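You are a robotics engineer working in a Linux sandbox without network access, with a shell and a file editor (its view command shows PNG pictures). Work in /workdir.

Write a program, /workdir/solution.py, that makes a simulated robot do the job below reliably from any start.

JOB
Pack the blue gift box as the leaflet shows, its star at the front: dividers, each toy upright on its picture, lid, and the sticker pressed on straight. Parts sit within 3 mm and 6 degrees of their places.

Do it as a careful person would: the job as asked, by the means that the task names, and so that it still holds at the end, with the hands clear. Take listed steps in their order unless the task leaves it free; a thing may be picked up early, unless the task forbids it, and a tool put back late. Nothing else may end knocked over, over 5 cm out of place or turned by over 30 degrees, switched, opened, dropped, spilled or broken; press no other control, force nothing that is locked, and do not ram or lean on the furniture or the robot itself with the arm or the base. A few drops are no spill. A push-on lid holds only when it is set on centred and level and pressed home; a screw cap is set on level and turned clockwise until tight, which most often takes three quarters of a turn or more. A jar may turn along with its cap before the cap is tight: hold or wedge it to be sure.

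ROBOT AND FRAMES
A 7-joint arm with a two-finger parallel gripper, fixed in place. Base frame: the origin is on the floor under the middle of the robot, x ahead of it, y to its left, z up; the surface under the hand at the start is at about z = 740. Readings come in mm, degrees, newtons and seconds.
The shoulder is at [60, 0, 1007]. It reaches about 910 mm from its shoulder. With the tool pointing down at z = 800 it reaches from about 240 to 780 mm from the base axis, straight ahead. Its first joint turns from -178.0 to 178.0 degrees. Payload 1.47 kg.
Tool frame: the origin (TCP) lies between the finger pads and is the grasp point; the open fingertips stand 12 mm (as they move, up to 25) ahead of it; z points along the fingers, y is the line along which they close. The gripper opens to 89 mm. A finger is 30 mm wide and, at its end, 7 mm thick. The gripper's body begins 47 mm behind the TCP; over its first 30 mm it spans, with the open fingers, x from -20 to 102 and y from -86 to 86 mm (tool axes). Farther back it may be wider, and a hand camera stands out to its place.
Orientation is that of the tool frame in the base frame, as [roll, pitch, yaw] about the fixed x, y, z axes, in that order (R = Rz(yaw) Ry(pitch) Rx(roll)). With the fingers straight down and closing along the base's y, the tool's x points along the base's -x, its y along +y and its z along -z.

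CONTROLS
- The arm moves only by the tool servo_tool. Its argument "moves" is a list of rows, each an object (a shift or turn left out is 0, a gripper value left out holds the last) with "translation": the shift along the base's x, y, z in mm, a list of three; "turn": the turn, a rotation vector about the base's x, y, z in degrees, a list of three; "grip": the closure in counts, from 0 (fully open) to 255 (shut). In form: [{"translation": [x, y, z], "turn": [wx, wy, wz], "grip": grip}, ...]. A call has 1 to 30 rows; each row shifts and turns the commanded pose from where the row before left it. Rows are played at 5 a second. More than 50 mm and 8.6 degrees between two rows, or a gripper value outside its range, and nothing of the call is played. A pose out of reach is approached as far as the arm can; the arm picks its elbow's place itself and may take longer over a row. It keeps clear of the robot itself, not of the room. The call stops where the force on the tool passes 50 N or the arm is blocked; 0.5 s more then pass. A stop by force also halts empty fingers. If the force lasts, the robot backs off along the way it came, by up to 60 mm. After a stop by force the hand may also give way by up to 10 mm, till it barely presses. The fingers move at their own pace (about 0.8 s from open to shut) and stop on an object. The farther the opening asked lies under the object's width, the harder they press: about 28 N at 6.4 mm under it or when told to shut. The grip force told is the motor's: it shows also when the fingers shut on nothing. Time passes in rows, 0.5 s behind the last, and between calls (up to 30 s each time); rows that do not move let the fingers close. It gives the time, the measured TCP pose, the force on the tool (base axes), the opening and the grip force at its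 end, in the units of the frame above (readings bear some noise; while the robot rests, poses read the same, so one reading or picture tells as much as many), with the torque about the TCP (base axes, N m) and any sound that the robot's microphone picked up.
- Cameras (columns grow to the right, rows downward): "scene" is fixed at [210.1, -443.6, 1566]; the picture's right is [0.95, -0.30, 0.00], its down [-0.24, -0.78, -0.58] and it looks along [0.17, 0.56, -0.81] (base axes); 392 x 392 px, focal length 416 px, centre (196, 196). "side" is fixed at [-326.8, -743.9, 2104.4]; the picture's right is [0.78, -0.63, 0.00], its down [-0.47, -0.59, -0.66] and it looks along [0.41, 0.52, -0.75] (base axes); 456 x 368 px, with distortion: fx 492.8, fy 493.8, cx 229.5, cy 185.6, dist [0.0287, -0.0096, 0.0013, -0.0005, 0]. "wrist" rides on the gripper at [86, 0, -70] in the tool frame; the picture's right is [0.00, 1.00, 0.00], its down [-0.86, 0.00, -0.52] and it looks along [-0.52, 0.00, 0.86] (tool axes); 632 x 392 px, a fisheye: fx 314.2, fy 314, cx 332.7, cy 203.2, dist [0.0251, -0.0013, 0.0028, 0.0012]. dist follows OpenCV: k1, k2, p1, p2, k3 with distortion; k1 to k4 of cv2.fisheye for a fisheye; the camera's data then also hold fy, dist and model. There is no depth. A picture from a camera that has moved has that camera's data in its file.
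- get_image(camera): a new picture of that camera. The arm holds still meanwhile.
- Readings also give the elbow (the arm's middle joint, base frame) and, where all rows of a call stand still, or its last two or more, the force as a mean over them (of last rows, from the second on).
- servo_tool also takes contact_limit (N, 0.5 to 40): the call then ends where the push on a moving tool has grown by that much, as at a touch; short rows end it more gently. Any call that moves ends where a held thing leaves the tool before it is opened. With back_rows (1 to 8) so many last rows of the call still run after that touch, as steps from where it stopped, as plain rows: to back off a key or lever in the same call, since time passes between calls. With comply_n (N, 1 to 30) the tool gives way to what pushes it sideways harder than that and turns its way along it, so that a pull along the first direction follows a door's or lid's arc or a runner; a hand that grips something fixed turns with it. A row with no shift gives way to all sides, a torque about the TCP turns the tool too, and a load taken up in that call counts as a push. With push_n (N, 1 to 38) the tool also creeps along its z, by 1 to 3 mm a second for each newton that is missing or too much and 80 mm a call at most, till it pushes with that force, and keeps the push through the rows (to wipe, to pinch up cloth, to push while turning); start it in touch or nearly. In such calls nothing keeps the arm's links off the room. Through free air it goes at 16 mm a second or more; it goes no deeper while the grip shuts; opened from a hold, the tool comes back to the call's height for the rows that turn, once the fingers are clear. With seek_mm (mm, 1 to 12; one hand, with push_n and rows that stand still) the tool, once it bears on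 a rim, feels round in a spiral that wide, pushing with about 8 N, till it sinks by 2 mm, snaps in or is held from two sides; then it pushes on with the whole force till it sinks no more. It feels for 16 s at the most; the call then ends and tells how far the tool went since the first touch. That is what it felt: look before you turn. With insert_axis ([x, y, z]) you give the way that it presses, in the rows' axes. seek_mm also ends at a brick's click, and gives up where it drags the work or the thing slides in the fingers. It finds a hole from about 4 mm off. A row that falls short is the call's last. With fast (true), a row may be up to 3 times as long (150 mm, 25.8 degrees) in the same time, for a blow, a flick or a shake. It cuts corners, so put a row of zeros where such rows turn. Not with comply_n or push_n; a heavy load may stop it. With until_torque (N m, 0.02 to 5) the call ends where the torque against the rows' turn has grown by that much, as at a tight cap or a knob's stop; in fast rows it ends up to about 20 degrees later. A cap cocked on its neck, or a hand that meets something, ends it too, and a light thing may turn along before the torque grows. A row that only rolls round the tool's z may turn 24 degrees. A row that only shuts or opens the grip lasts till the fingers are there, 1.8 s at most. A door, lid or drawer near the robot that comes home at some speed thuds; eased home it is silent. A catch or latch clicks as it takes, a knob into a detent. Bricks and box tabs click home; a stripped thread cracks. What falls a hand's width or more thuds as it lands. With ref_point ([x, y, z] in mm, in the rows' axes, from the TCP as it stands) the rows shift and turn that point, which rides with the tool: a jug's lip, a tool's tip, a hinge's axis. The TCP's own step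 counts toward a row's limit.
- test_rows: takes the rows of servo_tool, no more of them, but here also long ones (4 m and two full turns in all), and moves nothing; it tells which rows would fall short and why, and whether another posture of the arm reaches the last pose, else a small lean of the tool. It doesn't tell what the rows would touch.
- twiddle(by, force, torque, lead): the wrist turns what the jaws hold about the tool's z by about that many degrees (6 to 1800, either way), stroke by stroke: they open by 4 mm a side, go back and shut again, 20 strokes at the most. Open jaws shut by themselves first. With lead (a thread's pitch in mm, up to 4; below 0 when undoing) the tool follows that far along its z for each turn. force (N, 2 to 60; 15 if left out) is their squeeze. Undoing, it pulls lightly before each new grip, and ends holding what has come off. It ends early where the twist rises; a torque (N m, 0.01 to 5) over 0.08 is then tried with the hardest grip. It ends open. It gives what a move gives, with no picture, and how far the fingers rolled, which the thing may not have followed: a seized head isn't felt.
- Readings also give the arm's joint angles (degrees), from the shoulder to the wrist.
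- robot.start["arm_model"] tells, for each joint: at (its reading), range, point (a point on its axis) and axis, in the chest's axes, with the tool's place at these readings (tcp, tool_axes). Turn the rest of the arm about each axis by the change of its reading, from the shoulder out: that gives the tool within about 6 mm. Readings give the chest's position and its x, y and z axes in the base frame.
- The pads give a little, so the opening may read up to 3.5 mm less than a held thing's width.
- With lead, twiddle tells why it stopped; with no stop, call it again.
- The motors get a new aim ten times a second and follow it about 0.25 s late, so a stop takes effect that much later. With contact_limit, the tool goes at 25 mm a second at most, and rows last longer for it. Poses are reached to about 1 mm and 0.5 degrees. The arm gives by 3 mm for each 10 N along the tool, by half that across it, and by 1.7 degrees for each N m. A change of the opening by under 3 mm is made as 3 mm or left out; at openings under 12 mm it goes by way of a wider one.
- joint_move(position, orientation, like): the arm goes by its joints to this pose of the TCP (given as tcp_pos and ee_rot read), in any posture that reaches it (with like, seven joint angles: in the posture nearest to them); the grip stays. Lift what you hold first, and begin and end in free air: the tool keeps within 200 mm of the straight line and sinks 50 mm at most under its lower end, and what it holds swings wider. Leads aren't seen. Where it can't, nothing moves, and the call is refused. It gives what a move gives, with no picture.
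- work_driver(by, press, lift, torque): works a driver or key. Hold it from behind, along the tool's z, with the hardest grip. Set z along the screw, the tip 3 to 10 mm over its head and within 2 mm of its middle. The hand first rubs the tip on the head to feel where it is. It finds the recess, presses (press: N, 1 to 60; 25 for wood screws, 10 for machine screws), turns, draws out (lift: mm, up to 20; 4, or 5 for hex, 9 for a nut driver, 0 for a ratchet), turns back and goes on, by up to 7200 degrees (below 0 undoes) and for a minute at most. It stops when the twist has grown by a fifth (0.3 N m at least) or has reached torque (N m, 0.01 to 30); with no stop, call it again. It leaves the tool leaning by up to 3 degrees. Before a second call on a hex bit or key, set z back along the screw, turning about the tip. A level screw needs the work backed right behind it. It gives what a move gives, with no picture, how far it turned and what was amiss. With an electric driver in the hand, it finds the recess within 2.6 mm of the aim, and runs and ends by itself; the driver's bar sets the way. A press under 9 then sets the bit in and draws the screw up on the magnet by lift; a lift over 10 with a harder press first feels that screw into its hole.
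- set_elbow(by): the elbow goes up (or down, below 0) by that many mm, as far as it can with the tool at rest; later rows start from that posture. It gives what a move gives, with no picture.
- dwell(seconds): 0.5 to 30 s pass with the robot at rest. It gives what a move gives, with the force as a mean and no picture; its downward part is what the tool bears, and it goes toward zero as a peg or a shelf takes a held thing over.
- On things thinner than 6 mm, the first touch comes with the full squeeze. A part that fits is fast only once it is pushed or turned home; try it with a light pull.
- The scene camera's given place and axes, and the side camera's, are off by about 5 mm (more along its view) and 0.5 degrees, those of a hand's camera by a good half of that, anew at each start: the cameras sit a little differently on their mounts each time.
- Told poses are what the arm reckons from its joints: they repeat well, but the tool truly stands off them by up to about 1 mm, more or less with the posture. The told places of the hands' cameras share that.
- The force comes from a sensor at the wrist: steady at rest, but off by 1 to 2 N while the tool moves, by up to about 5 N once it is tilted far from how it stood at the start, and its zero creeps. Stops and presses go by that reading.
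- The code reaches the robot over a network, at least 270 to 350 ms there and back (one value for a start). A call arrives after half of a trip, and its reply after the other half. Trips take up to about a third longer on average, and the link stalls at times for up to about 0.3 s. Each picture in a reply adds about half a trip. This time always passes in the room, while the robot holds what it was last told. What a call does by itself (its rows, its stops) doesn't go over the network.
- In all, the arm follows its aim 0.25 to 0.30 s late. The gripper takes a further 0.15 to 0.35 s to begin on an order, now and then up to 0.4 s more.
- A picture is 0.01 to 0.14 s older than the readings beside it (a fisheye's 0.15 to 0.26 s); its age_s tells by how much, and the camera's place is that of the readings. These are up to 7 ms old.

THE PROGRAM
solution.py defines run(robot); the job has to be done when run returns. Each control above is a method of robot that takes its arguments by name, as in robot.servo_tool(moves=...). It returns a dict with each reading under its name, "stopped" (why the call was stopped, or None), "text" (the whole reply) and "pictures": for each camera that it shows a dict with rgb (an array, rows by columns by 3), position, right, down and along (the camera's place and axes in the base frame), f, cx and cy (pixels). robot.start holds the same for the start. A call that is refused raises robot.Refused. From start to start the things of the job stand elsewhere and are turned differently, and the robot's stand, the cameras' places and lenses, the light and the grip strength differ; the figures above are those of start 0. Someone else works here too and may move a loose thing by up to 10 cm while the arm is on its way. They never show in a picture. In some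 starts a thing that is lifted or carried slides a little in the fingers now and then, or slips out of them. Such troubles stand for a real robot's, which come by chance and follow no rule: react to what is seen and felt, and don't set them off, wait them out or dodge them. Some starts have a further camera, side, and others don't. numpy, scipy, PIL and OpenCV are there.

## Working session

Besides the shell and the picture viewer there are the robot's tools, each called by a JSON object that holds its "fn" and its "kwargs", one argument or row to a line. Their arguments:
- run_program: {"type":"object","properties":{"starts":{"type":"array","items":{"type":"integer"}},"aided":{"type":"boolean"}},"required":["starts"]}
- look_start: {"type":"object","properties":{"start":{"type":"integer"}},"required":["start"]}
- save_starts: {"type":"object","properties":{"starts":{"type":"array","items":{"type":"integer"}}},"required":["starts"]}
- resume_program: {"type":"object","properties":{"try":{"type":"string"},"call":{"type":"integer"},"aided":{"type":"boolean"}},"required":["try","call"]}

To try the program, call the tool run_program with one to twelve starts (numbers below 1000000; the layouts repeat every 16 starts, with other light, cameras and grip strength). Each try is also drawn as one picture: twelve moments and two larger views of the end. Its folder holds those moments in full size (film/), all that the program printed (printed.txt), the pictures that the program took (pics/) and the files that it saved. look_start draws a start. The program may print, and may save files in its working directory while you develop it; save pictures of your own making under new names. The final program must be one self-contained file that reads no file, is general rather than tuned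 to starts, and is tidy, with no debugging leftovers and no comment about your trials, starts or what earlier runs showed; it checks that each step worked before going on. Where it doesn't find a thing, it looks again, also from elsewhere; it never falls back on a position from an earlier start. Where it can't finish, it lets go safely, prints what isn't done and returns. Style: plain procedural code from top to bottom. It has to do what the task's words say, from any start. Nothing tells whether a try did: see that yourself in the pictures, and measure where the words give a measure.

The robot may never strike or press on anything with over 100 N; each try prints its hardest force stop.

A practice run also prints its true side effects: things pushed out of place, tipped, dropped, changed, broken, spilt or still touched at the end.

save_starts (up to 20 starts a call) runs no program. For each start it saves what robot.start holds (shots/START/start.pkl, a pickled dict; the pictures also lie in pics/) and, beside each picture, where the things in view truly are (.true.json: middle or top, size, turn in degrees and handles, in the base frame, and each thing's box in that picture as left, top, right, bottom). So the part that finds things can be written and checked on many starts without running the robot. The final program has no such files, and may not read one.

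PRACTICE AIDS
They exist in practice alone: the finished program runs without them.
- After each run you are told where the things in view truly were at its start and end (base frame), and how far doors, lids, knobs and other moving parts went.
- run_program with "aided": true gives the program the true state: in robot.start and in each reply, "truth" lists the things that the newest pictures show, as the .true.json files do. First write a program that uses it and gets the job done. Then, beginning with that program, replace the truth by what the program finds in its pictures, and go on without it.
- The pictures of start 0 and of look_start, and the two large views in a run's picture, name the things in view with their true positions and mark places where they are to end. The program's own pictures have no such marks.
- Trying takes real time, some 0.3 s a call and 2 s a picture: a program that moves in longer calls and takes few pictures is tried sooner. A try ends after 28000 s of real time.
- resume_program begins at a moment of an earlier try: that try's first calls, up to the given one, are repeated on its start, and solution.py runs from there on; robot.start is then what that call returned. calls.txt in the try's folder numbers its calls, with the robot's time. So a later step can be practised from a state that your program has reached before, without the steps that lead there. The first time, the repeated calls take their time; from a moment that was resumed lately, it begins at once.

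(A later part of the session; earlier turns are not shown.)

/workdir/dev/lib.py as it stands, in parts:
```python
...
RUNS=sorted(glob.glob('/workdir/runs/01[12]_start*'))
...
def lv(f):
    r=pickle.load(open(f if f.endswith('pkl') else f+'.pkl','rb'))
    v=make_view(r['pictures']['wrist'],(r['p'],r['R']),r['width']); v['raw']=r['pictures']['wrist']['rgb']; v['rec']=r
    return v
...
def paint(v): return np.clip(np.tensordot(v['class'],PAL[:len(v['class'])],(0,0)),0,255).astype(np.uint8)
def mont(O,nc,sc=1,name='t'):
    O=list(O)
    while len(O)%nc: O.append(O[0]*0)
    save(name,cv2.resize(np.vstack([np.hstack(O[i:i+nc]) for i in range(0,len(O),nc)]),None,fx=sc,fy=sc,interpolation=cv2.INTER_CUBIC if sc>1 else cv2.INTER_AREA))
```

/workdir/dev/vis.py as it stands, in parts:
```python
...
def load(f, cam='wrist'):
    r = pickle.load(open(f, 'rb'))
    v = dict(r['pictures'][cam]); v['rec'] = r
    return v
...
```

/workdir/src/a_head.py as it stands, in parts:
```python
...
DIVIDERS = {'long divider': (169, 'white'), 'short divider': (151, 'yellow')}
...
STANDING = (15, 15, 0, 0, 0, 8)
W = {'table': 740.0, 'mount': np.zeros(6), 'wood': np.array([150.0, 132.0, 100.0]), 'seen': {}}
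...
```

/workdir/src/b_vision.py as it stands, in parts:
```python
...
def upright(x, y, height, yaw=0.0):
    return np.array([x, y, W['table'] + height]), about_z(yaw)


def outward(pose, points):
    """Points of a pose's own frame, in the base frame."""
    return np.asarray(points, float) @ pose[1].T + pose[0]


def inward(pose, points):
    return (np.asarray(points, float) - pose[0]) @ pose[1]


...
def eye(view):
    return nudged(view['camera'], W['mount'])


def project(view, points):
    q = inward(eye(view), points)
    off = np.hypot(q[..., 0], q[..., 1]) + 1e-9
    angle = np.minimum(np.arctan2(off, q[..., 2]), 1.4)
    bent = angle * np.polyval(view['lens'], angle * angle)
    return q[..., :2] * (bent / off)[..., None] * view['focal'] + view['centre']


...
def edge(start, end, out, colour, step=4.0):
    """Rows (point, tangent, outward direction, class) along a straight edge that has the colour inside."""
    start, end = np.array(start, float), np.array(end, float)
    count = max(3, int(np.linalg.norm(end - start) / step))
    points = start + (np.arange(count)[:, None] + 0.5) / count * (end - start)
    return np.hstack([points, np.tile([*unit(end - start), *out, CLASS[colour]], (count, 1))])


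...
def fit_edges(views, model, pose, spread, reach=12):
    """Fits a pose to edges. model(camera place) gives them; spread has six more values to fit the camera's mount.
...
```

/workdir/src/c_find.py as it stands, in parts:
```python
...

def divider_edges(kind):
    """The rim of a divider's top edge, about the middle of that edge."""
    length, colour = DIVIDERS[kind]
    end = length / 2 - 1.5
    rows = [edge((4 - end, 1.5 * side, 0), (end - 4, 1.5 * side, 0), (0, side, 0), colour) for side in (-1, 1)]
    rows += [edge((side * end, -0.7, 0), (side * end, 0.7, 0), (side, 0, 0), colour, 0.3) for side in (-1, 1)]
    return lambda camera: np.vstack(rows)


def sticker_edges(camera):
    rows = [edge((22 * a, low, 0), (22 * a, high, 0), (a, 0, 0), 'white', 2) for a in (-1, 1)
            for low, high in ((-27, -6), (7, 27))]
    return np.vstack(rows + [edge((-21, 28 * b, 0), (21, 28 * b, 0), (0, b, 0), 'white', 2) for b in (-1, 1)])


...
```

```bash
cd /workdir; cat dev/t4.py; ls runs; ls runs/012_start21
```

```text
from lib import *
C=pickle.load(open('cal.pkl','rb'))
src=open('../src/c_find.py').read().replace("    _, pose, cells = max(readings","    print([round(float(r[0]),2) for r in readings],end=' ')\n    _, pose, cells = max(readings"); exec(src)
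for d in RUNS:
    W['mount']=C[d][0]; W['table']=C[d][1][0][2]
    V=[lv(f'{d}/sv{k}') for k in range(6)]+[lv(f'{d}/cal{k}') for k in range(6)]
    p,c=read_floor(V,C[d][1]); print(list(c))
    o=[]
    for k in range(4):
        v=lv(f'{d}/div{k}'); kind=['long divider','short divider'][k//2]; t=min([t for t in v['rec']['truth'] if t['name']==kind],key=lambda t:np.linalg.norm(t['centre']-v['tool'][0]))
        g=upright(t['centre'][0]+4,t['centre'][1]+5,41,t['yaw']+2); p,q,db=fit_edges([v],divider_edges(kind),g,STANDING,16)
        o.append(f"{((p[0]-t['centre'])@p[1])[:2].round(1)} {q:.2f}")
    v=lv(f'{d}/st0'); t=things(d)['gift sticker'][0]; p,q,db=fit_edges([v],sticker_edges,upright(t[0]+2,t[1]+2,75.5,t[3]+4),STANDING,16)
    o.append(f"st {((p[0]-t[:3])@p[1])[:2].round(1)} {heading(p[1][:,0])-t[3]:.1f} {q:.2f}")
    v=lv(f'{d}/lid'); t=things(d)['ribboned lid'][0]; p,q,db=fit_edges([v],lid_edges,upright(t[0]+2,t[1]+2,0,t[3]+2),(15,15,5,3,3,8),16)
    o.append(f"lid {(p[0]-[t[0],t[1],W['table']]).round(1)} {tilt(p):.1f} {q:.2f}")
    print('   ',*o)
002_start5
003_start0
004_start0
005_start0
006_start0
007_start0
008_start0
009_start0
010_start0
011_start17
011_start19
011_start22
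012_start21
012_start23
012_start24
012_start25
012_start31
012_start33
bell.pkl
cal0.pkl
cal1.pkl
cal2.pkl
cal3.pkl
cal4.pkl
cal5.pkl
calls.txt
cupcake.pkl
div0.pkl
div1.pkl
div2.pkl
div3.pkl
drum.pkl
film
film.png
leaf.pkl
lid.pkl
lighthouse.pkl
pics
printed.txt
rocket.pkl
skittle.pkl
solution.py
st0.pkl
st1.pkl
st2.pkl
st3.pkl
st4.pkl
st5.pkl
start.pkl
sv0.pkl
sv1.pkl
sv2.pkl
sv3.pkl
sv4.pkl
sv5.pkl
toadstool.pkl
tower.pkl
tree.pkl
```

{"fn": "run_program", "kwargs": {
  "starts": [0],
  "aided": true
}}

```text
start 0: the program crashed; ended at 451 s after 294 calls; force stops 0; side effects: none; picture: runs/013_start0/film.png
truly, at the start (base frame, mm): toy gift box middle [479.0, 163.0, 771.0], turned -89.0 degrees; long divider middle [356.0, 451.0, 763.0], turned -77.0 degrees; short divider middle [323.0, 444.0, 763.0], turned -77.0 degrees; long divider middle [423.0, 466.0, 763.0], turned -77.0 degrees; short divider middle [390.0, 459.0, 763.0], turned -77.0 degrees; wooden skittle middle [333.0, -241.0, 766.0], turned -172.0 degrees; wooden tree middle [415.0, -26.0, 766.0], turned -120.0 degrees; wooden rocket middle [562.0, -111.0, 766.0], turned -168.0 degrees; wooden bell middle [590.0, 23.0, 766.0], turned 13.0 degrees; wooden lighthouse middle [356.0, 197.0, 766.0], turned 69.0 degrees; wooden toadstool middle [279.0, 25.0, 766.0], turned -101.0 degrees; wooden drum middle [290.0, 252.0, 763.0], turned -27.0 degrees; wooden cupcake middle [349.0, 280.0, 766.0], turned -160.0 degrees; wooden tower middle [391.0, -210.0, 766.0], turned -69.0 degrees; ribboned lid middle [547.0, 405.0, 762.0], turned -90.0 degrees; gift sticker middle [610.0, -116.0, 816.0], turned -96.0 degrees
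truly, at the end (base frame, mm): toy gift box middle [487.0, 149.0, 771.0], turned -91.0 degrees; long divider middle [358.0, 437.0, 763.0], turned -77.0 degrees; short divider middle [322.0, 443.0, 763.0], turned -77.0 degrees; long divider middle [421.0, 466.0, 763.0], turned -77.0 degrees; short divider middle [388.0, 458.0, 763.0], turned -77.0 degrees; wooden skittle middle [333.0, -241.0, 766.0], turned -172.0 degrees; wooden tree middle [415.0, -26.0, 766.0], turned -120.0 degrees; wooden rocket middle [562.0, -111.0, 766.0], turned -168.0 degrees; wooden bell middle [590.0, 23.0, 766.0], turned 13.0 degrees; wooden lighthouse middle [356.0, 197.0, 766.0], turned 69.0 degrees; wooden toadstool middle [279.0, 25.0, 766.0], turned -101.0 degrees; wooden drum middle [290.0, 252.0, 763.0], turned -27.0 degrees; wooden cupcake middle [349.0, 280.0, 766.0], turned -160.0 degrees; wooden tower middle [391.0, -210.0, 766.0], turned -69.0 degrees; ribboned lid middle [547.0, 405.0, 762.0], turned -90.0 degrees; gift sticker middle [610.0, -116.0, 816.0], turned -96.0 degrees
cpu 35 pics 44
Traceback (most recent call last):
  File "solution.py", line 967, in run
    try: _run(_Spy(robot))
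         ~~~~^^^^^^^^^^^^^
  File "solution.py", line 911, in run
    fit_divider(robot, kind, x, y, yaw)
    ~~~~~~~~~~~^^^^^^^^^^^^^^^^^^^^^^^^
  File "solution.py", line 801, in fit_divider
    raise Trouble(f'a {kind} would not go in')
<run_path>.Trouble: a long divider would not go in
```

```bash
cd /workdir; cut -c1-230 runs/013_start0/log.txt | head -120
```

```text
 #1 1s grip<survey [393.5, 345.3, 1073.3] F [0.1, 0.1, 0.1] w 88.8 q [45, 0, 1, 99, 0, 80, -134]
 #2 4s swing<travel<look_from [-86.0, 404.3, 1055.2] F [-0.5, 0.0, 0.1] w 88.8 q [101, -9, 3, 112, 10, 77, -98]
 #3 5s move<travel<look_from [-86.7, 404.5, 1054.9] F [0.5, -0.5, 0.0] w 88.8 q [101, -9, 3, 112, 10, 77, -98]
#4 p000 look<look_from<survey
 #5 8s swing<travel<look_from [134.0, 423.4, 1055.0] F [-0.3, -0.1, -0.1] w 88.8 q [77, -9, -2, 112, 9, 77, -97]
#6 p001 look<look_from<survey
 #7 11s swing<travel<look_from [336.0, 328.8, 1054.9] F [-0.3, -0.1, -0.1] w 88.8 q [44, -9, 0, 112, 10, 77, -97]
 #8 13s move<travel<look_from [336.6, 330.0, 1055.1] F [-0.2, -0.1, 0.0] w 88.8 q [44, -9, 0, 112, 10, 77, -97]
#9 p002 look<look_from<survey
 #10 16s swing<travel<look_from [464.2, 147.8, 1055.0] F [0.1, -0.2, -0.3] w 88.8 q [16, -9, -1, 112, 10, 77, -97]
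#11 p003 look<look_from<survey
 #12 18s swing<travel<look_from [483.2, -75.0, 1054.9] F [-0.2, -0.2, 0.1] w 88.8 q [-14, -9, -1, 112, 10, 77, -97]
#13 p004 look<look_from<survey
 #14 22s swing<travel<look_from [389.5, -276.6, 1054.3] F [0.2, -0.2, 0.0] w 88.8 q [-42, -9, -3, 112, 9, 77, -97]
 #15 23s move<travel<look_from [389.4, -276.6, 1055.0] F [0.3, -0.1, 0.2] w 88.8 q [-42, -9, -3, 112, 9, 77, -97]
#16 p005 look<look_from<survey
    seek box [([478.0, 160.0], 0.83), ([478.0, 160.0], 0.83)]
 #17 27s swing<travel<look_from [436.8, 193.3, 929.9] F [0.0, -0.1, 0.0] w 88.8 q [25, -6, 2, 130, 0, 56, -113]
#18 p006 look<look_from<study_box
 #19 30s swing<travel<look_from [490.9, 125.9, 930.0] F [-0.3, -0.5, -0.3] w 88.8 q [-11, 4, 14, 120, 29, 67, -121]
 #20 31s move<travel<look_from [490.3, 127.1, 866.3] F [-0.4, -0.1, -0.2] w 88.8 q [-10, 10, 15, 123, 30, 59, -125]
#21 p007 look<look_from<study_box
 #22 33s move<travel<look_from [490.1, 126.9, 930.6] F [-0.1, 0.0, -0.3] w 88.8 q [-11, 4, 14, 119, 29, 68, -121]
 #23 37s swing<travel<look_from [526.9, 178.1, 930.1] F [-0.2, 0.1, -0.1] w 88.8 q [15, 7, 5, 113, 0, 58, 0]
#24 p008 look<look_from<study_box
 #25 39s swing<travel<look_from [572.8, 195.1, 1009.9] F [-0.2, 0.0, -0.2] w 88.8 q [20, 14, 0, 92, 0, 73, 0]
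 #26 40s move<travel<look_from [571.8, 196.5, 1010.2] F [0.3, -0.3, 0.0] w 88.8 q [20, 14, 0, 92, 0, 73, 0]
#27 p009 look<look_from<study_box
 #28 44s swing<travel<look_from [465.5, 191.4, 966.6] F [0.5, 0.2, 0.7] w 88.8 q [38, 2, 0, 116, -29, 73, 119]
#29 p010 look<look_from<study_box
 #30 47s swing<travel<look_from [469.8, 107.4, 929.9] F [-0.2, 0.0, 0.2] w 88.8 q [15, -6, 0, 130, 0, 55, 114]
#31 p011 look<look_from<study_box
    study_box [ 1.4 -3.6  3.7  0.1  0.  -0.1] [478.2 162.8 740. ] [  0.    0.  -89.1] {'rocket': (55.5, 49.5), 'tree': (0, 49.5), 'skittle': (-55.5, 49.5), 'toadstool': (55.5, 0), 'lighthouse': (0, 0), 'bell': (-55.5, 0), 'tower':
    seek lid [([547.0, 405.0], 0.86), ([548.0, 405.0], 0.76), ([548.0, 405.0], 0.76)]
    seek sticker [([609.0, -117.0], 0.89), ([345.0, 282.0], 0.63), ([858.0, 234.0], 0.55)]
    seek skittle [([332.0, -241.0], 1.08), ([332.0, -241.0], 0.83), ([332.0, -241.0], 0.82)]
    seek tree [([415.0, -28.0], 1.19), ([415.0, -28.0], 0.92), ([415.0, -28.0], 0.91)]
    seek rocket [([562.0, -114.0], 0.83), ([326.0, -242.0], 0.4)]
    seek bell [([590.0, 24.0], 1.12), ([354.0, 404.0], 0.7), ([334.0, 490.0], 0.7)]
    seek lighthouse [([356.0, 196.0], 0.62), ([559.0, -104.0], 0.35)]
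    seek toadstool [([277.0, 24.0], 0.87), ([277.0, 24.0], 0.74), ([277.0, 24.0], 0.68)]
    seek drum [([290.0, 252.0], 0.67), ([291.0, 251.0], 0.51)]
    seek cupcake [([350.0, 279.0], 1.08)]
    seek tower [([391.0, -211.0], 1.08), ([391.0, -211.0], 0.78), ([391.0, -210.0], 0.77)]
    seek long divider [([357.0, 447.0], 0.79), ([423.0, 465.0], 0.71)]
 #32 66s grip<locate<fit_divider [469.5, 107.0, 930.0] F [-0.3, 0.0, 0.1] w 19.9 q [15, -6, 0, 130, 0, 55, 113]
 #33 70s swing<travel<look_from [357.0, 447.5, 930.6] F [-0.3, 0.0, 0.4] w 19.9 q [53, 14, 3, 104, -1, 60, -45]
 #34 71s move<travel<look_from [356.6, 446.7, 881.2] F [-0.1, -0.3, 0.4] w 19.9 q [53, 17, 3, 109, 0, 53, -45]
#35 p012 look<look_from<locate
    refit long divider [355.8 452.7 781. ] [  0.    0.  102.4] d [ 5.9 -0.   0. ] q 0.95 TRUE [356.0, 451.0, 763.0] -77.0 tilt 0
 #36 73s move<take<fit_divider [355.7, 452.7, 819.7] F [-0.2, 0.0, -0.2] w 19.9 q [53, 24, 3, 110, -2, 45, -43]
 #37 75s move<take<fit_divider [356.1, 452.5, 792.1] F [-0.1, -0.1, 0.2] w 19.9 q [55, 27, 1, 111, 0, 41, -45]
 #38 77s grip<take<fit_divider [356.0, 452.7, 792.3] F [0.0, -0.1, 0.4] w 2.7 q [55, 27, 1, 111, 0, 41, -45]
 #39 79s move<lift<take [356.0, 452.3, 822.7] F [-0.2, -0.2, -0.1] w 2.7 q [54, 23, 2, 110, 0, 45, -45]
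 #40 80s move<take<fit_divider [356.1, 452.8, 868.6] F [-0.2, -0.3, -0.3] w 2.7 q [54, 19, 2, 108, 0, 52, -45]
 #41 82s move<travel<look_from [356.1, 452.5, 929.4] F [-0.1, 0.1, 0.2] w 2.7 q [53, 15, 3, 103, 0, 61, -45]
 #42 84s swing<travel<look_from [502.8, 165.0, 929.9] F [-0.3, -0.2, -0.2] w 2.7 q [30, 2, -10, 120, 0, 57, -71]
 #43 87s move<travel<look_from [503.7, 161.5, 883.5] F [-0.1, 0.0, -0.2] w 2.7 q [29, 6, -10, 123, 1, 50, -72]
#44 p013 look<look_from<lower_into_box
    refit long divider None d None q 0.24 TRUE [504.0, 160.0, 854.0] -89.0 tilt 0
    held_pose long divider [ 0.1 -0.  11.3] [-179.7    0.1  180. ] -> None
    refit box [478.4 163.1 740. ] [  0.   0. -89.] d [-0.3  0.2  0. ] q 0.99 TRUE [479.0, 163.0, 771.0] -89.0 tilt 0
 #45 88s move<lower_into_box<fit_divider [502.6, 163.4, 861.4] F [0.0, 0.1, -0.1] w 2.7 q [29, 8, -9, 125, 2, 46, -72]
 #46 90s move<settle<lower_into_box [503.6, 163.0, 853.0] F [-0.3, 0.0, -0.2] w 2.7 q [29, 9, -9, 125, 2, 45, -72]
 #47 91s move<lift<lower_into_box [503.3, 163.6, 846.4] F [-0.3, -0.2, 0.0] w 2.7 q [29, 10, -9, 125, 2, 44, -72] STOP stopped in row 4: the force on the tool changed by as much as was asked; the commanded pose now lies on the ro
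 #48 93s move<lift<lower_into_box [503.0, 163.4, 862.0] F [-0.2, -0.5, -0.1] w 2.7 q [29, 8, -9, 124, 2, 46, -72]
 #49 94s move<travel<look_from [503.5, 163.7, 882.5] F [-0.1, 0.1, -0.2] w 2.7 q [29, 6, -9, 123, 1, 50, -72]
#50 p014 look<look_from<lower_into_box
    refit long divider None d None q 0.30 TRUE [503.0, 162.0, 854.0] -89.0 tilt 2
    held_pose long divider [ 0.1 -0.  11.3] [-179.7    0.1  180. ] -> None
    refit box [478.3 162.8 740. ] [  0.    0.  -89.1] d [ 0.3 -0.1  0. ] q 1.00 TRUE [479.0, 163.0, 771.0] -89.0 tilt 0
 #51 96s move<lower_into_box<fit_divider [503.3, 162.7, 861.9] F [-0.2, -0.1, 0.0] w 2.7 q [29, 8, -9, 124, 2, 46, -72]
 #52 97s move<settle<lower_into_box [503.3, 163.7, 853.2] F [-0.3, -0.2, -0.1] w 2.7 q [29, 9, -8, 125, 2, 45, -72]
 #53 99s move<lift<lower_into_box [503.3, 163.5, 844.8] F [-0.2, 0.1, 0.1] w 2.7 q [28, 10, -8, 125, 2, 44, -72] STOP stopped in row 4: the force on the tool changed by as much as was asked; the commanded pose now lies on the ro
 #54 100s move<lift<lower_into_box [503.0, 163.4, 861.4] F [-0.3, -0.2, -0.2] w 2.7 q [28, 8, -8, 125, 2, 46, -72]
 #55 101s move<travel<look_from [503.0, 163.2, 883.6] F [0.1, 0.0, 0.3] w 2.7 q [28, 6, -8, 123, 1, 50, -71]
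#56 p015 look<look_from<lower_into_box
    refit long divider None d None q 0.18 TRUE [503.0, 161.0, 855.0] -89.0 tilt 2
    held_pose long divider [ 0.1 -0.  11.3] [-179.7    0.1  180. ] -> None
    refit box [478.5 162.5 740. ] [  0.    0.  -89.1] d [0.3 0.1 0. ] q 1.00 TRUE [479.0, 162.0, 771.0] -89.0 tilt 0
 #57 103s move<lower_into_box<fit_divider [503.3, 161.4, 860.7] F [-0.2, -0.3, -0.2] w 2.7 q [28, 8, -8, 125, 2, 46, -72]
 #58 104s move<settle<lower_into_box [504.2, 162.7, 853.7] F [0.0, -0.1, 0.0] w 2.7 q [28, 9, -8, 125, 2, 45, -72]
 #59 105s move<settle<lower_into_box [503.8, 161.6, 853.8] F [-0.1, -0.2, -0.3] w 2.7 q [28, 9, -8, 125, 2, 45, -72]
 #60 107s move<lift<lower_into_box [504.3, 161.5, 844.9] F [-0.1, 0.0, 0.0] w 2.7 q [28, 10, -8, 125, 2, 44, -72] STOP stopped in row 4: the force on the tool changed by as much as was asked; the commanded pose now lies on the ro
 #61 108s move<lift<lower_into_box [504.2, 161.5, 862.0] F [0.0, -0.1, -0.1] w 2.7 q [28, 8, -8, 124, 1, 46, -72]
 #62 110s move<travel<look_from [503.1, 162.6, 883.0] F [-0.3, 0.0, -0.3] w 2.7 q [28, 6, -8, 123, 1, 50, -71]
#63 p016 look<look_from<lower_into_box
    refit long divider None d None q 0.20 TRUE [503.0, 161.0, 854.0] -89.0 tilt 3
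    held_pose long divider [ 0.1 -0.  11.3] [-179.7    0.1  180. ] -> None
    refit box [478.4 162.4 740. ] [  0.    0.  -89.1] d [ 0.1 -0.   0. ] q 0.99 TRUE [479.0, 162.0, 771.0] -89.0 tilt 0
 #64 111s move<lower_into_box<fit_divider [502.8, 163.4, 862.2] F [-0.2, 0.0, 0.4] w 2.7 q [27, 8, -7, 125, 1, 46, -72]
 #65 113s move<settle<lower_into_box [502.5, 163.6, 852.5] F [-0.3, 0.0, -0.1] w 2.7 q [27, 9, -7, 125, 2, 45, -72]
 #66 114s move<settle<lower_into_box [502.6, 164.8, 853.8] F [0.0, -0.3, -0.1] w 2.7 q [27, 9, -7, 125, 2, 45, -72]
 #67 115s move<settle<lower_into_box [502.5, 163.2, 853.0] F [-0.3, -0.2, -0.2] w 2.7 q [27, 9, -7, 125, 2, 45, -72]
 #68 117s move<lift<lower_into_box [503.0, 163.6, 841.4] F [-0.2, -0.2, -0.1] w 2.7 q [27, 10, -7, 125, 2, 43, -72] STOP stopped in row 5: the force on the tool changed by as much as was asked; the commanded pose now lies on the r
 #69 118s move<lift<lower_into_box [502.8, 163.1, 861.7] F [-0.3, -0.2, -0.2] w 2.7 q [27, 8, -7, 125, 1, 46, -71]
 #70 119s move<travel<look_from [503.5, 162.7, 883.1] F [-0.2, 0.0, -0.5] w 2.7 q [27, 6, -7, 123, 1, 50, -71]
#71 p017 look<look_from<lower_into_box
    refit long divider None d None q 0.27 TRUE [503.0, 160.0, 856.0] -89.0 tilt 4
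    held_pose long divider [ 0.1 -0.  11.3] [-179.7    0.1  180. ] -> None
    refit box [478.9 160.3 740. ] [  0.    0.  -89.4] d [2.2 0.4 0. ] q 0.99 TRUE [479.0, 160.0, 771.0] -89.0 tilt 0
 #72 121s move<lower_into_box<fit_divider [502.4, 159.2, 861.7] F [-0.1, -0.1, -0.2] w 2.7 q [26, 8, -7, 125, 2, 47, -72]
 #73 122s move<settle<lower_into_box [503.2, 159.6, 853.4] F [-0.1, 0.1, 0.0] w 2.7 q [27, 9, -7, 126, 1, 44, -72]
 #74 124s move<lift<lower_into_box [503.8, 159.4, 842.0] F [0.0, -0.1, 0.0] w 2.7 q [26, 10, -7, 126, 2, 43, -72] STOP stopped in row 5: the force on the tool changed by as much as was asked; the commanded pose now lies on the ro
 #75 126s move<lift<lower_into_box [503.2, 159.1, 861.5] F [-0.3, -0.2, -0.2] w 2.7 q [26, 8, -7, 125, 1, 46, -72]
 #76 127s move<travel<look_from [503.6, 161.4, 883.7] F [0.3, -0.2, -0.1] w 2.7 q [26, 6, -7, 123, 1, 50, -71]
#77 p018 look<look_from<lower_into_box
    refit long divider None d None q 0.22 TRUE [503.0, 159.0, 855.0] -90.0 tilt 5
    held_pose long divider [ 0.1 -0.  11.3] [-179.7    0.1  180. ] -> None
    refit box [478.7 160.3 740. ] [  0.    0.  -89.4] d [-0.1 -0.2  0. ] q 1.00 TRUE [479.0, 160.0, 771.0] -89.0 tilt 0
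 #78 129s move<lower_into_box<fit_divider [503.9, 160.8, 861.1] F [-0.2, -0.1, 0.1] w 2.7 q [26, 8, -6, 125, 1, 46, -72]
 #79 130s move<settle<lower_into_box [504.5, 162.2, 853.6] F [-0.3, 0.0, -0.1] w 2.7 q [26, 9, -6, 125, 1, 45, -71]
 #80 131s move<settle<lower_into_box [504.0, 160.8, 853.0] F [-0.2, -0.1, 0.0] w 2.7 q [26, 9, -6, 125, 1, 45, -71]
 #81 132s move<settle<lower_into_box [504.6, 162.0, 853.3] F [-0.2, -0.2, -0.1] w 2.7 q [26, 9, -6, 124, 2, 46, -72]
 #82 133s move<settle<lower_into_box [504.0, 160.6, 853.1] F [-0.3, -0.1, -0.1] w 2.7 q [26, 9, -6, 125, 2, 44, -72]
 #83 135s move<lift<lower_into_box [504.5, 161.0, 841.1] F [-0.3, -0.1, -0.1] w 2.7 q [26, 10, -6, 126, 2, 43, -72] STOP stopped in row 5: the force on the tool changed by as much as was asked; the commanded pose now lies on the r
 #84 137s move<lift<lower_into_box [503.5, 161.1, 861.1] F [0.0, 0.1, -0.3] w 2.7 q [26, 8, -6, 125, 1, 46, -72]
 #85 138s move<travel<put_back [503.4, 161.0, 930.5] F [-0.2, 0.1, -0.2] w 2.7 q [25, 2, -6, 120, 0, 57, -71]
 #86 140s swing<travel<put_back [354.9, 453.8, 929.9] F [-0.2, 0.0, -0.1] w 2.7 q [54, 15, 2, 103, 0, 61, -45]
 #87 141s move<travel<put_back [357.8, 451.9, 867.6] F [-0.2, -0.4, 0.0] w 2.7 q [53, 19, 2, 108, 0, 52, -45]
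```

```bash
cd /workdir; cat dev/mo.py; python3 dev/mo.py 2 1.4 0 runs/013_start0/p012 runs/013_start0/p013 runs/013_start0/p014 runs/013_start0/p018 || python3 dev/mo.py 2 1.4 0 013_start0/p012 013_start0/p013 013_start0/p014 013_start0/p018
```

```text
import pickle,cv2,numpy as np,sys
# usage: mo.py cols scale x0,y0,x1,y1 run/name ...
nc=int(sys.argv[1]); sc=float(sys.argv[2]); c=[int(a) for a in sys.argv[3].split(',')] if ',' in sys.argv[3] else [0,0,632,392]
def g(n):
    P=pickle.load(open('/workdir/runs/'+n+'.pkl','rb')); P=P['pictures'] if 'pictures' in P else {0:P}
    a=list(P.values())[0]['rgb'][:,:,::-1].copy()
    a=cv2.copyMakeBorder(a,0,392-a.shape[0],0,632-a.shape[1],0)[c[1]:c[3],c[0]:c[2]]
    a=cv2.resize(a,None,fx=sc,fy=sc,interpolation=cv2.INTER_CUBIC if sc>1 else cv2.INTER_AREA)
    cv2.putText(a,n.split('start')[-1],(5,15),0,.5,(0,0,255),1); return a
O=[g(n) for n in sys.argv[4:]]
while len(O)%nc: O.append(O[0]*0)
cv2.imwrite('/workdir/v/t.png',np.vstack([np.hstack(O[i:i+nc]) for i in range(0,len(O),nc)]))Traceback (most recent call last):
  File "/workdir/dev/mo.py", line 10, in <module>
    O=[g(n) for n in sys.argv[4:]]
       ~^^^
  File "/workdir/dev/mo.py", line 5, in g
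    P=pickle.load(open('/workdir/runs/'+n+'.pkl','rb')); P=P['pictures'] if 'pictures' in P else {0:P}
                  ~~~~^^^^^^^^^^^^^^^^^^^^^^^^^^^^^^^^
FileNotFoundError: [Errno 2] No such file or directory: '/workdir/runs/runs/013_start0/p012.pkl'
```

View /workdir/v/t.png

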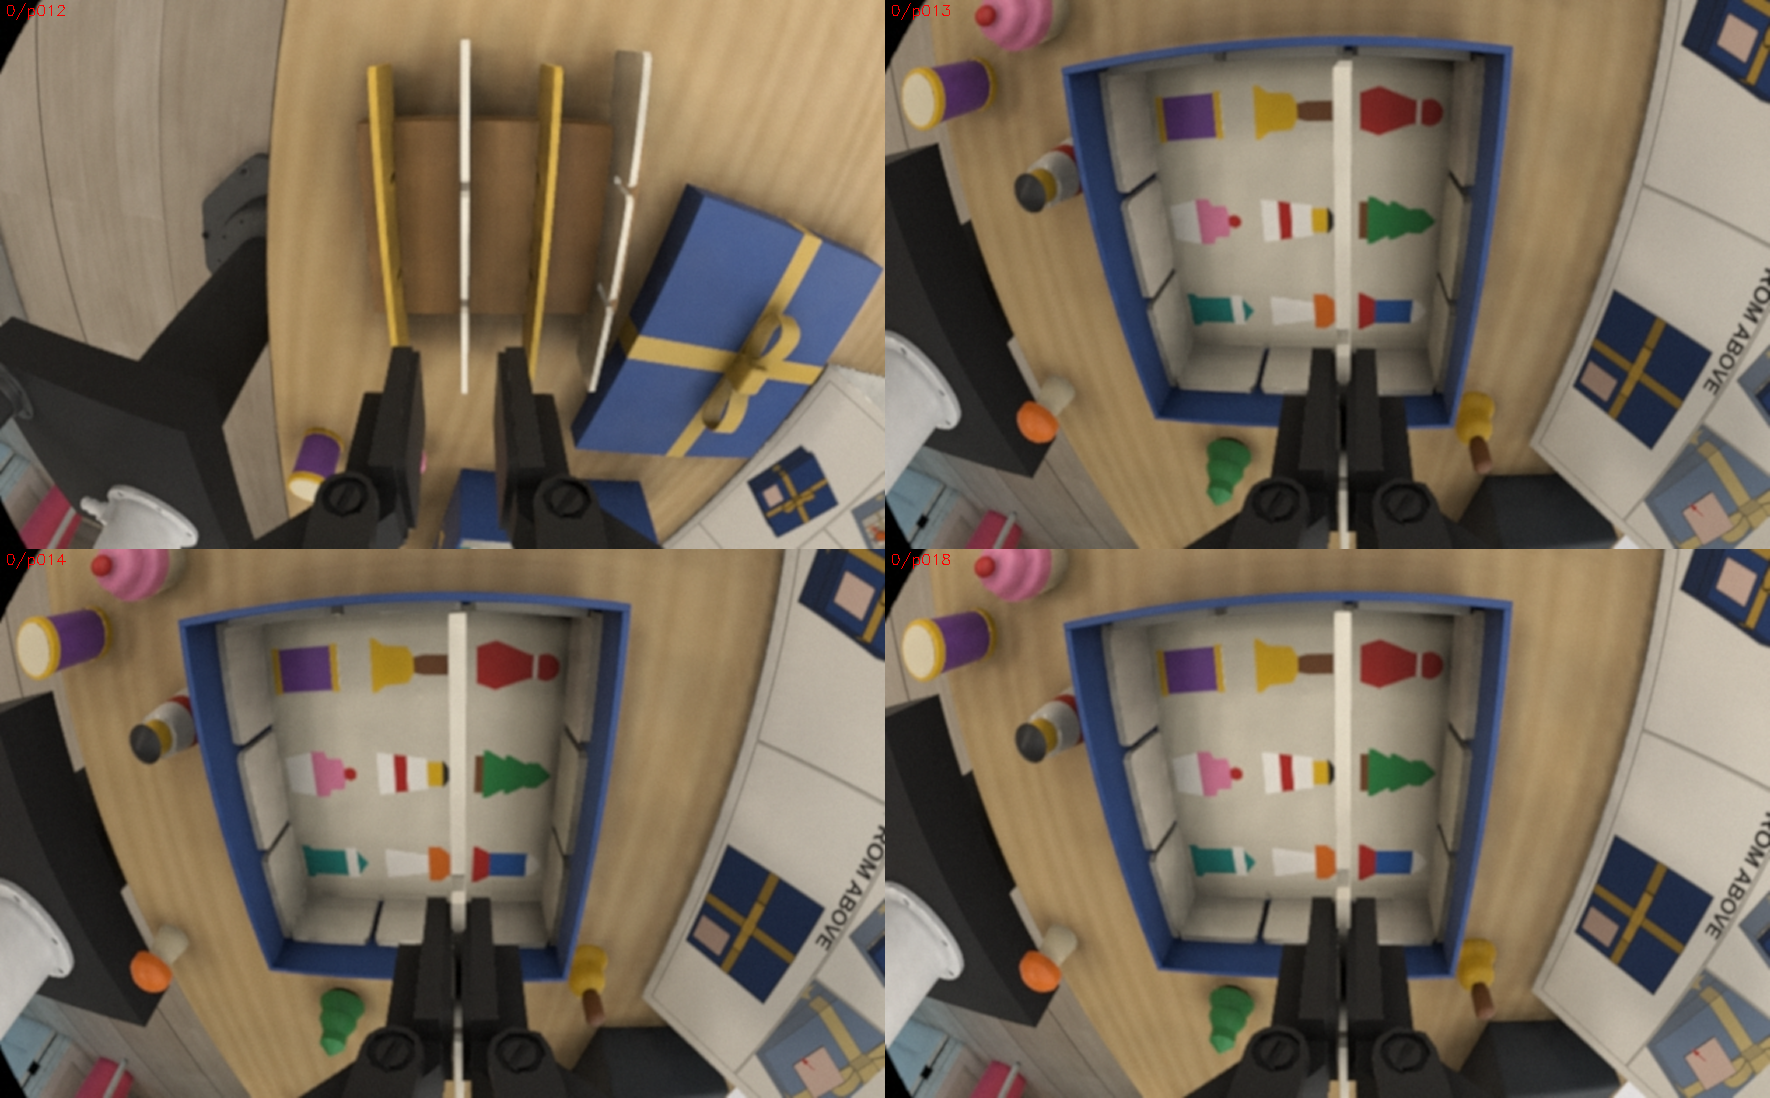

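```bash
cd /workdir/dev; cat > t5.py <<'E'
from lib import *
O=[]
for n in ('p012','p013'):
    v=lv('../runs/013_start0/'+n); W.update(v['rec']['W']); v=lv('../runs/013_start0/'+n)
    print([t for t in v['rec']['truth'] if 'long' in t['name']])
    for (x0,y0) in ((300,10),(300,110),(300,230),(300,332)):
        O.append(cv2.resize(v['raw'][y0:y0+60,x0:x0+60],None,fx=6,fy=6,interpolation=cv2.INTER_CUBIC))
mont(O,4)
E
python3 t5.py
```

```text
[{'name': 'long divider', 'centre': [356.0, 451.0, 763.0], 'size': [169.0, 3.0, 36.0], 'yaw': -77.0, 'tilt': 0, 'foot_top_z': [745.0, 781.0]}, {'name': 'long divider', 'centre': [423.0, 466.0, 763.0], 'size': [169.0, 3.0, 36.0], 'yaw': -77.0, 'tilt': 0, 'foot_top_z': [745.0, 781.0]}]
[{'name': 'long divider', 'centre': [504.0, 160.0, 854.0], 'size': [169.0, 3.0, 36.0], 'yaw': -89.0, 'tilt': 0, 'foot_top_z': [836.0, 872.0]}, {'name': 'long divider', 'centre': [423.0, 466.0, 763.0], 'size': [169.0, 3.0, 36.0], 'yaw': -77.0, 'tilt': 0, 'foot_top_z': [745.0, 781.0]}]
```

View /workdir/v/t.png

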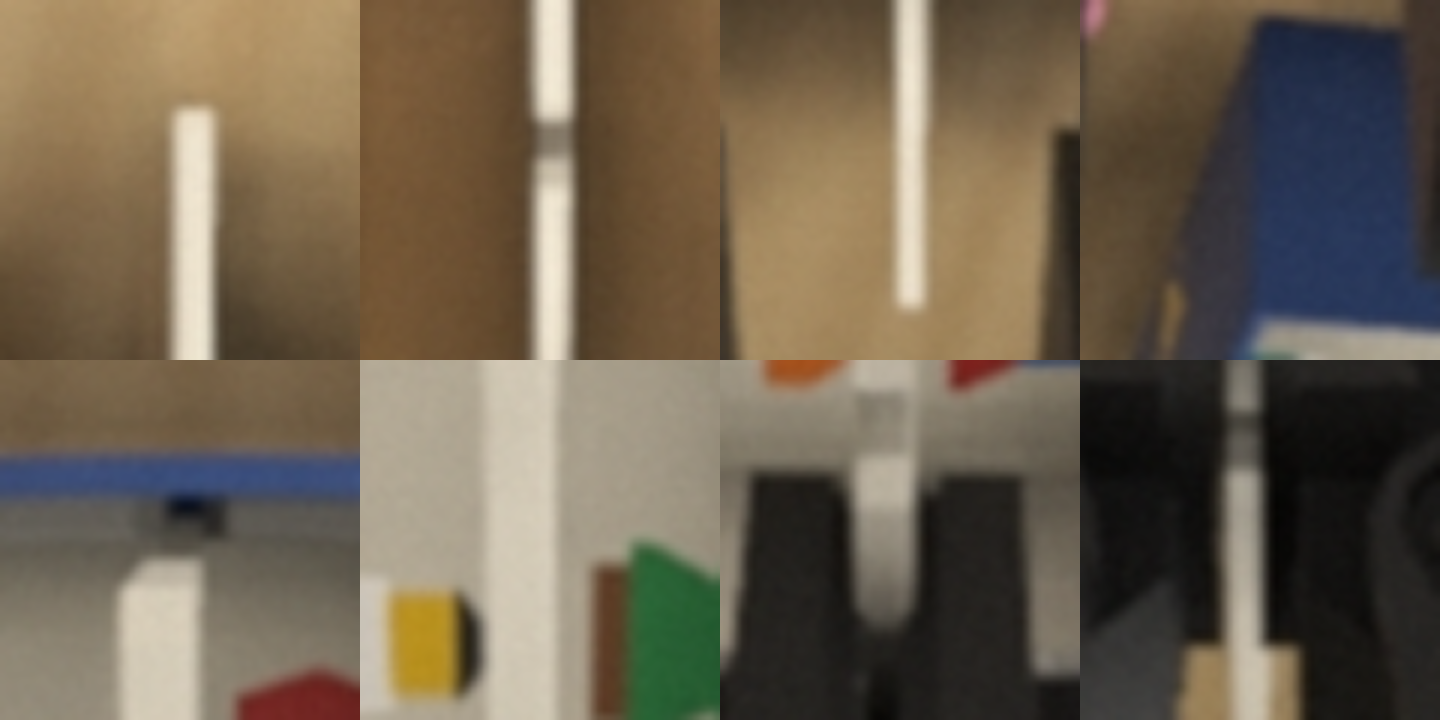

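```bash
cd /workdir; python3 - <<'E'
s=open('src/c_find.py').read()
a=s.index('def divider_edges'); b=s.index('def sticker_edges')
s=s[:a]+'''def divider_edges(kind, start=-100):
    """The outline of a divider seen from above, about the middle of its top edge and from start along it."""
    length, colour = DIVIDERS[kind]
    end = length / 2

    def model(camera):
        rows = [edge((2 - end, 1.5 * side, 0), (end - 2, 1.5 * side, 0), (0, side, 0), colour, 3) for side in (-1, 1)]
        for side in (-1, 1):
            depth = -36 * (side * camera[0] > end)
            rows.append(edge((side * end, -0.8, depth), (side * end, 0.8, depth), (side, 0, 0), colour, 0.2))
        rows = np.vstack(rows)
        return rows[rows[:, 0] * np.sign(camera[0]) > start]
    return model


'''+s[b:]
open('src/c_find.py','w').write(s)
E
cd dev; cat > t4.py <<'E'
from lib import *
C=pickle.load(open('cal.pkl','rb'))
for d in RUNS:
    W['mount']=C[d][0]; W['table']=C[d][1][0][2]
    o=[]
    for k in range(4):
        v=lv(f'{d}/div{k}'); kind=['long divider','short divider'][k//2]; t=min([t for t in v['rec']['truth'] if t['name']==kind],key=lambda t:np.linalg.norm(t['centre']-v['tool'][0]))
        g=upright(t['centre'][0]+4,t['centre'][1]+5,41,t['yaw']+2); p,q,db=fit_edges([v],divider_edges(kind),g,STANDING,16)
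        o.append(f"{((p[0]-t['centre'])@p[1])[:2].round(1)} {q:.2f} cam {inward(p,eye(v)[0]).round()}")
    print('   ',*o)
E
python3 t4.py
```

```text
    [ 1.1 -1. ] 1.00 cam [-90.   1. 169.] [ 0.8 -0.2] 1.00 cam [-90.   0. 170.] [ 1.6 -0.9] 0.97 cam [-91.  -0. 170.] [ 1.  -0.9] 1.00 cam [-90.   0. 170.]
    [0.9 0.6] 0.94 cam [-84.  -3. 168.] [0.5 0.7] 0.93 cam [-83.  -3. 167.] [2.1 0. ] 0.93 cam [-85.  -3. 168.] [0.8 0. ] 0.93 cam [-83.  -3. 167.]
    [ 0.1 -0.7] 0.97 cam [-87.   3. 170.] [ 0.7 -0.2] 0.99 cam [-88.   2. 170.] [ 1.4 -0.8] 0.93 cam [-89.   3. 169.] [ 1.2 -0.8] 0.93 cam [-88.   3. 170.]
    [-0.   0.1] 1.00 cam [-84.  -0. 169.] [ 0.3 -1.3] 0.94 cam [-84.   1. 169.] [ 2.6 -0.6] 0.93 cam [-86.   1. 169.] [ 0.8 -0.1] 0.93 cam [-85.  -1. 169.]
    [-1.7  0.1] 0.94 cam [-84.   3. 165.] [-2.1  0.3] 1.00 cam [-82.   2. 165.] [-0.7  0.2] 0.93 cam [-84.   2. 166.] [0.4 0.3] 0.93 cam [-85.   2. 166.]
    [-0.2  0.7] 0.94 cam [-84.   2. 169.] [0.2 0.9] 0.94 cam [-84.   2. 169.] [1.4 1. ] 0.93 cam [-85.   2. 169.] [1.  1.2] 0.93 cam [-84.   1. 169.]
    [1.  0.7] 0.93 cam [-89.   3. 172.] [0.1 0.8] 0.94 cam [-89.   3. 171.] [-0.3  0.6] 0.93 cam [-88.   3. 170.] [0.  0.5] 0.93 cam [-89.   3. 171.]
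    [-0.2 -0.9] 0.94 cam [-87.   2. 173.] [-0.1 -0.1] 0.94 cam [-87.   1. 173.] [ 0.  -0.9] 0.93 cam [-87.   2. 173.] [ 0.9 -0.6] 0.93 cam [-88.   3. 174.]
    [-0.3 -0.5] 1.00 cam [-84.  -0. 166.] [-0.4  0.4] 0.99 cam [-84.  -3. 166.] [ 1.5 -0. ] 0.93 cam [-87.  -1. 166.] [ 1.5 -0.3] 0.93 cam [-86.  -1. 167.]
```

```bash
cd /workdir/dev; cat > t5.py <<'E'
from lib import *
C=pickle.load(open('cal.pkl','rb'))
O=[]
for d in RUNS[:5]:
    W['mount']=C[d][0]; W['table']=C[d][1][0][2]
    for k in (0,2):
        v=lv(f'{d}/div{k}'); kind=['long divider','short divider'][k//2]; t=min([t for t in v['rec']['truth'] if t['name']==kind],key=lambda t:np.linalg.norm(t['centre']-v['tool'][0]))
        g=upright(t['centre'][0],t['centre'][1],41,t['yaw']); h=DIVIDERS[kind][0]/2
        for s in (-1,1):
            P=project(v,outward(g,[(s*h,0,0),(s*h,0,-36)])); x0,y0=(P[0]-12).astype(int)
            for im in (v['raw'],paint(v)):
                a=cv2.resize(im[y0:y0+24,x0:x0+24],(192,192),interpolation=cv2.INTER_NEAREST)
                for p,c in zip(P,((255,0,0),(0,0,255))): cv2.circle(a,tuple(((p-[x0,y0]+.5)*8).astype(int)),3,c,-1)
                O.append(a)
mont(O,8)
E
python3 t5.py
```

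```text
(no output)
```

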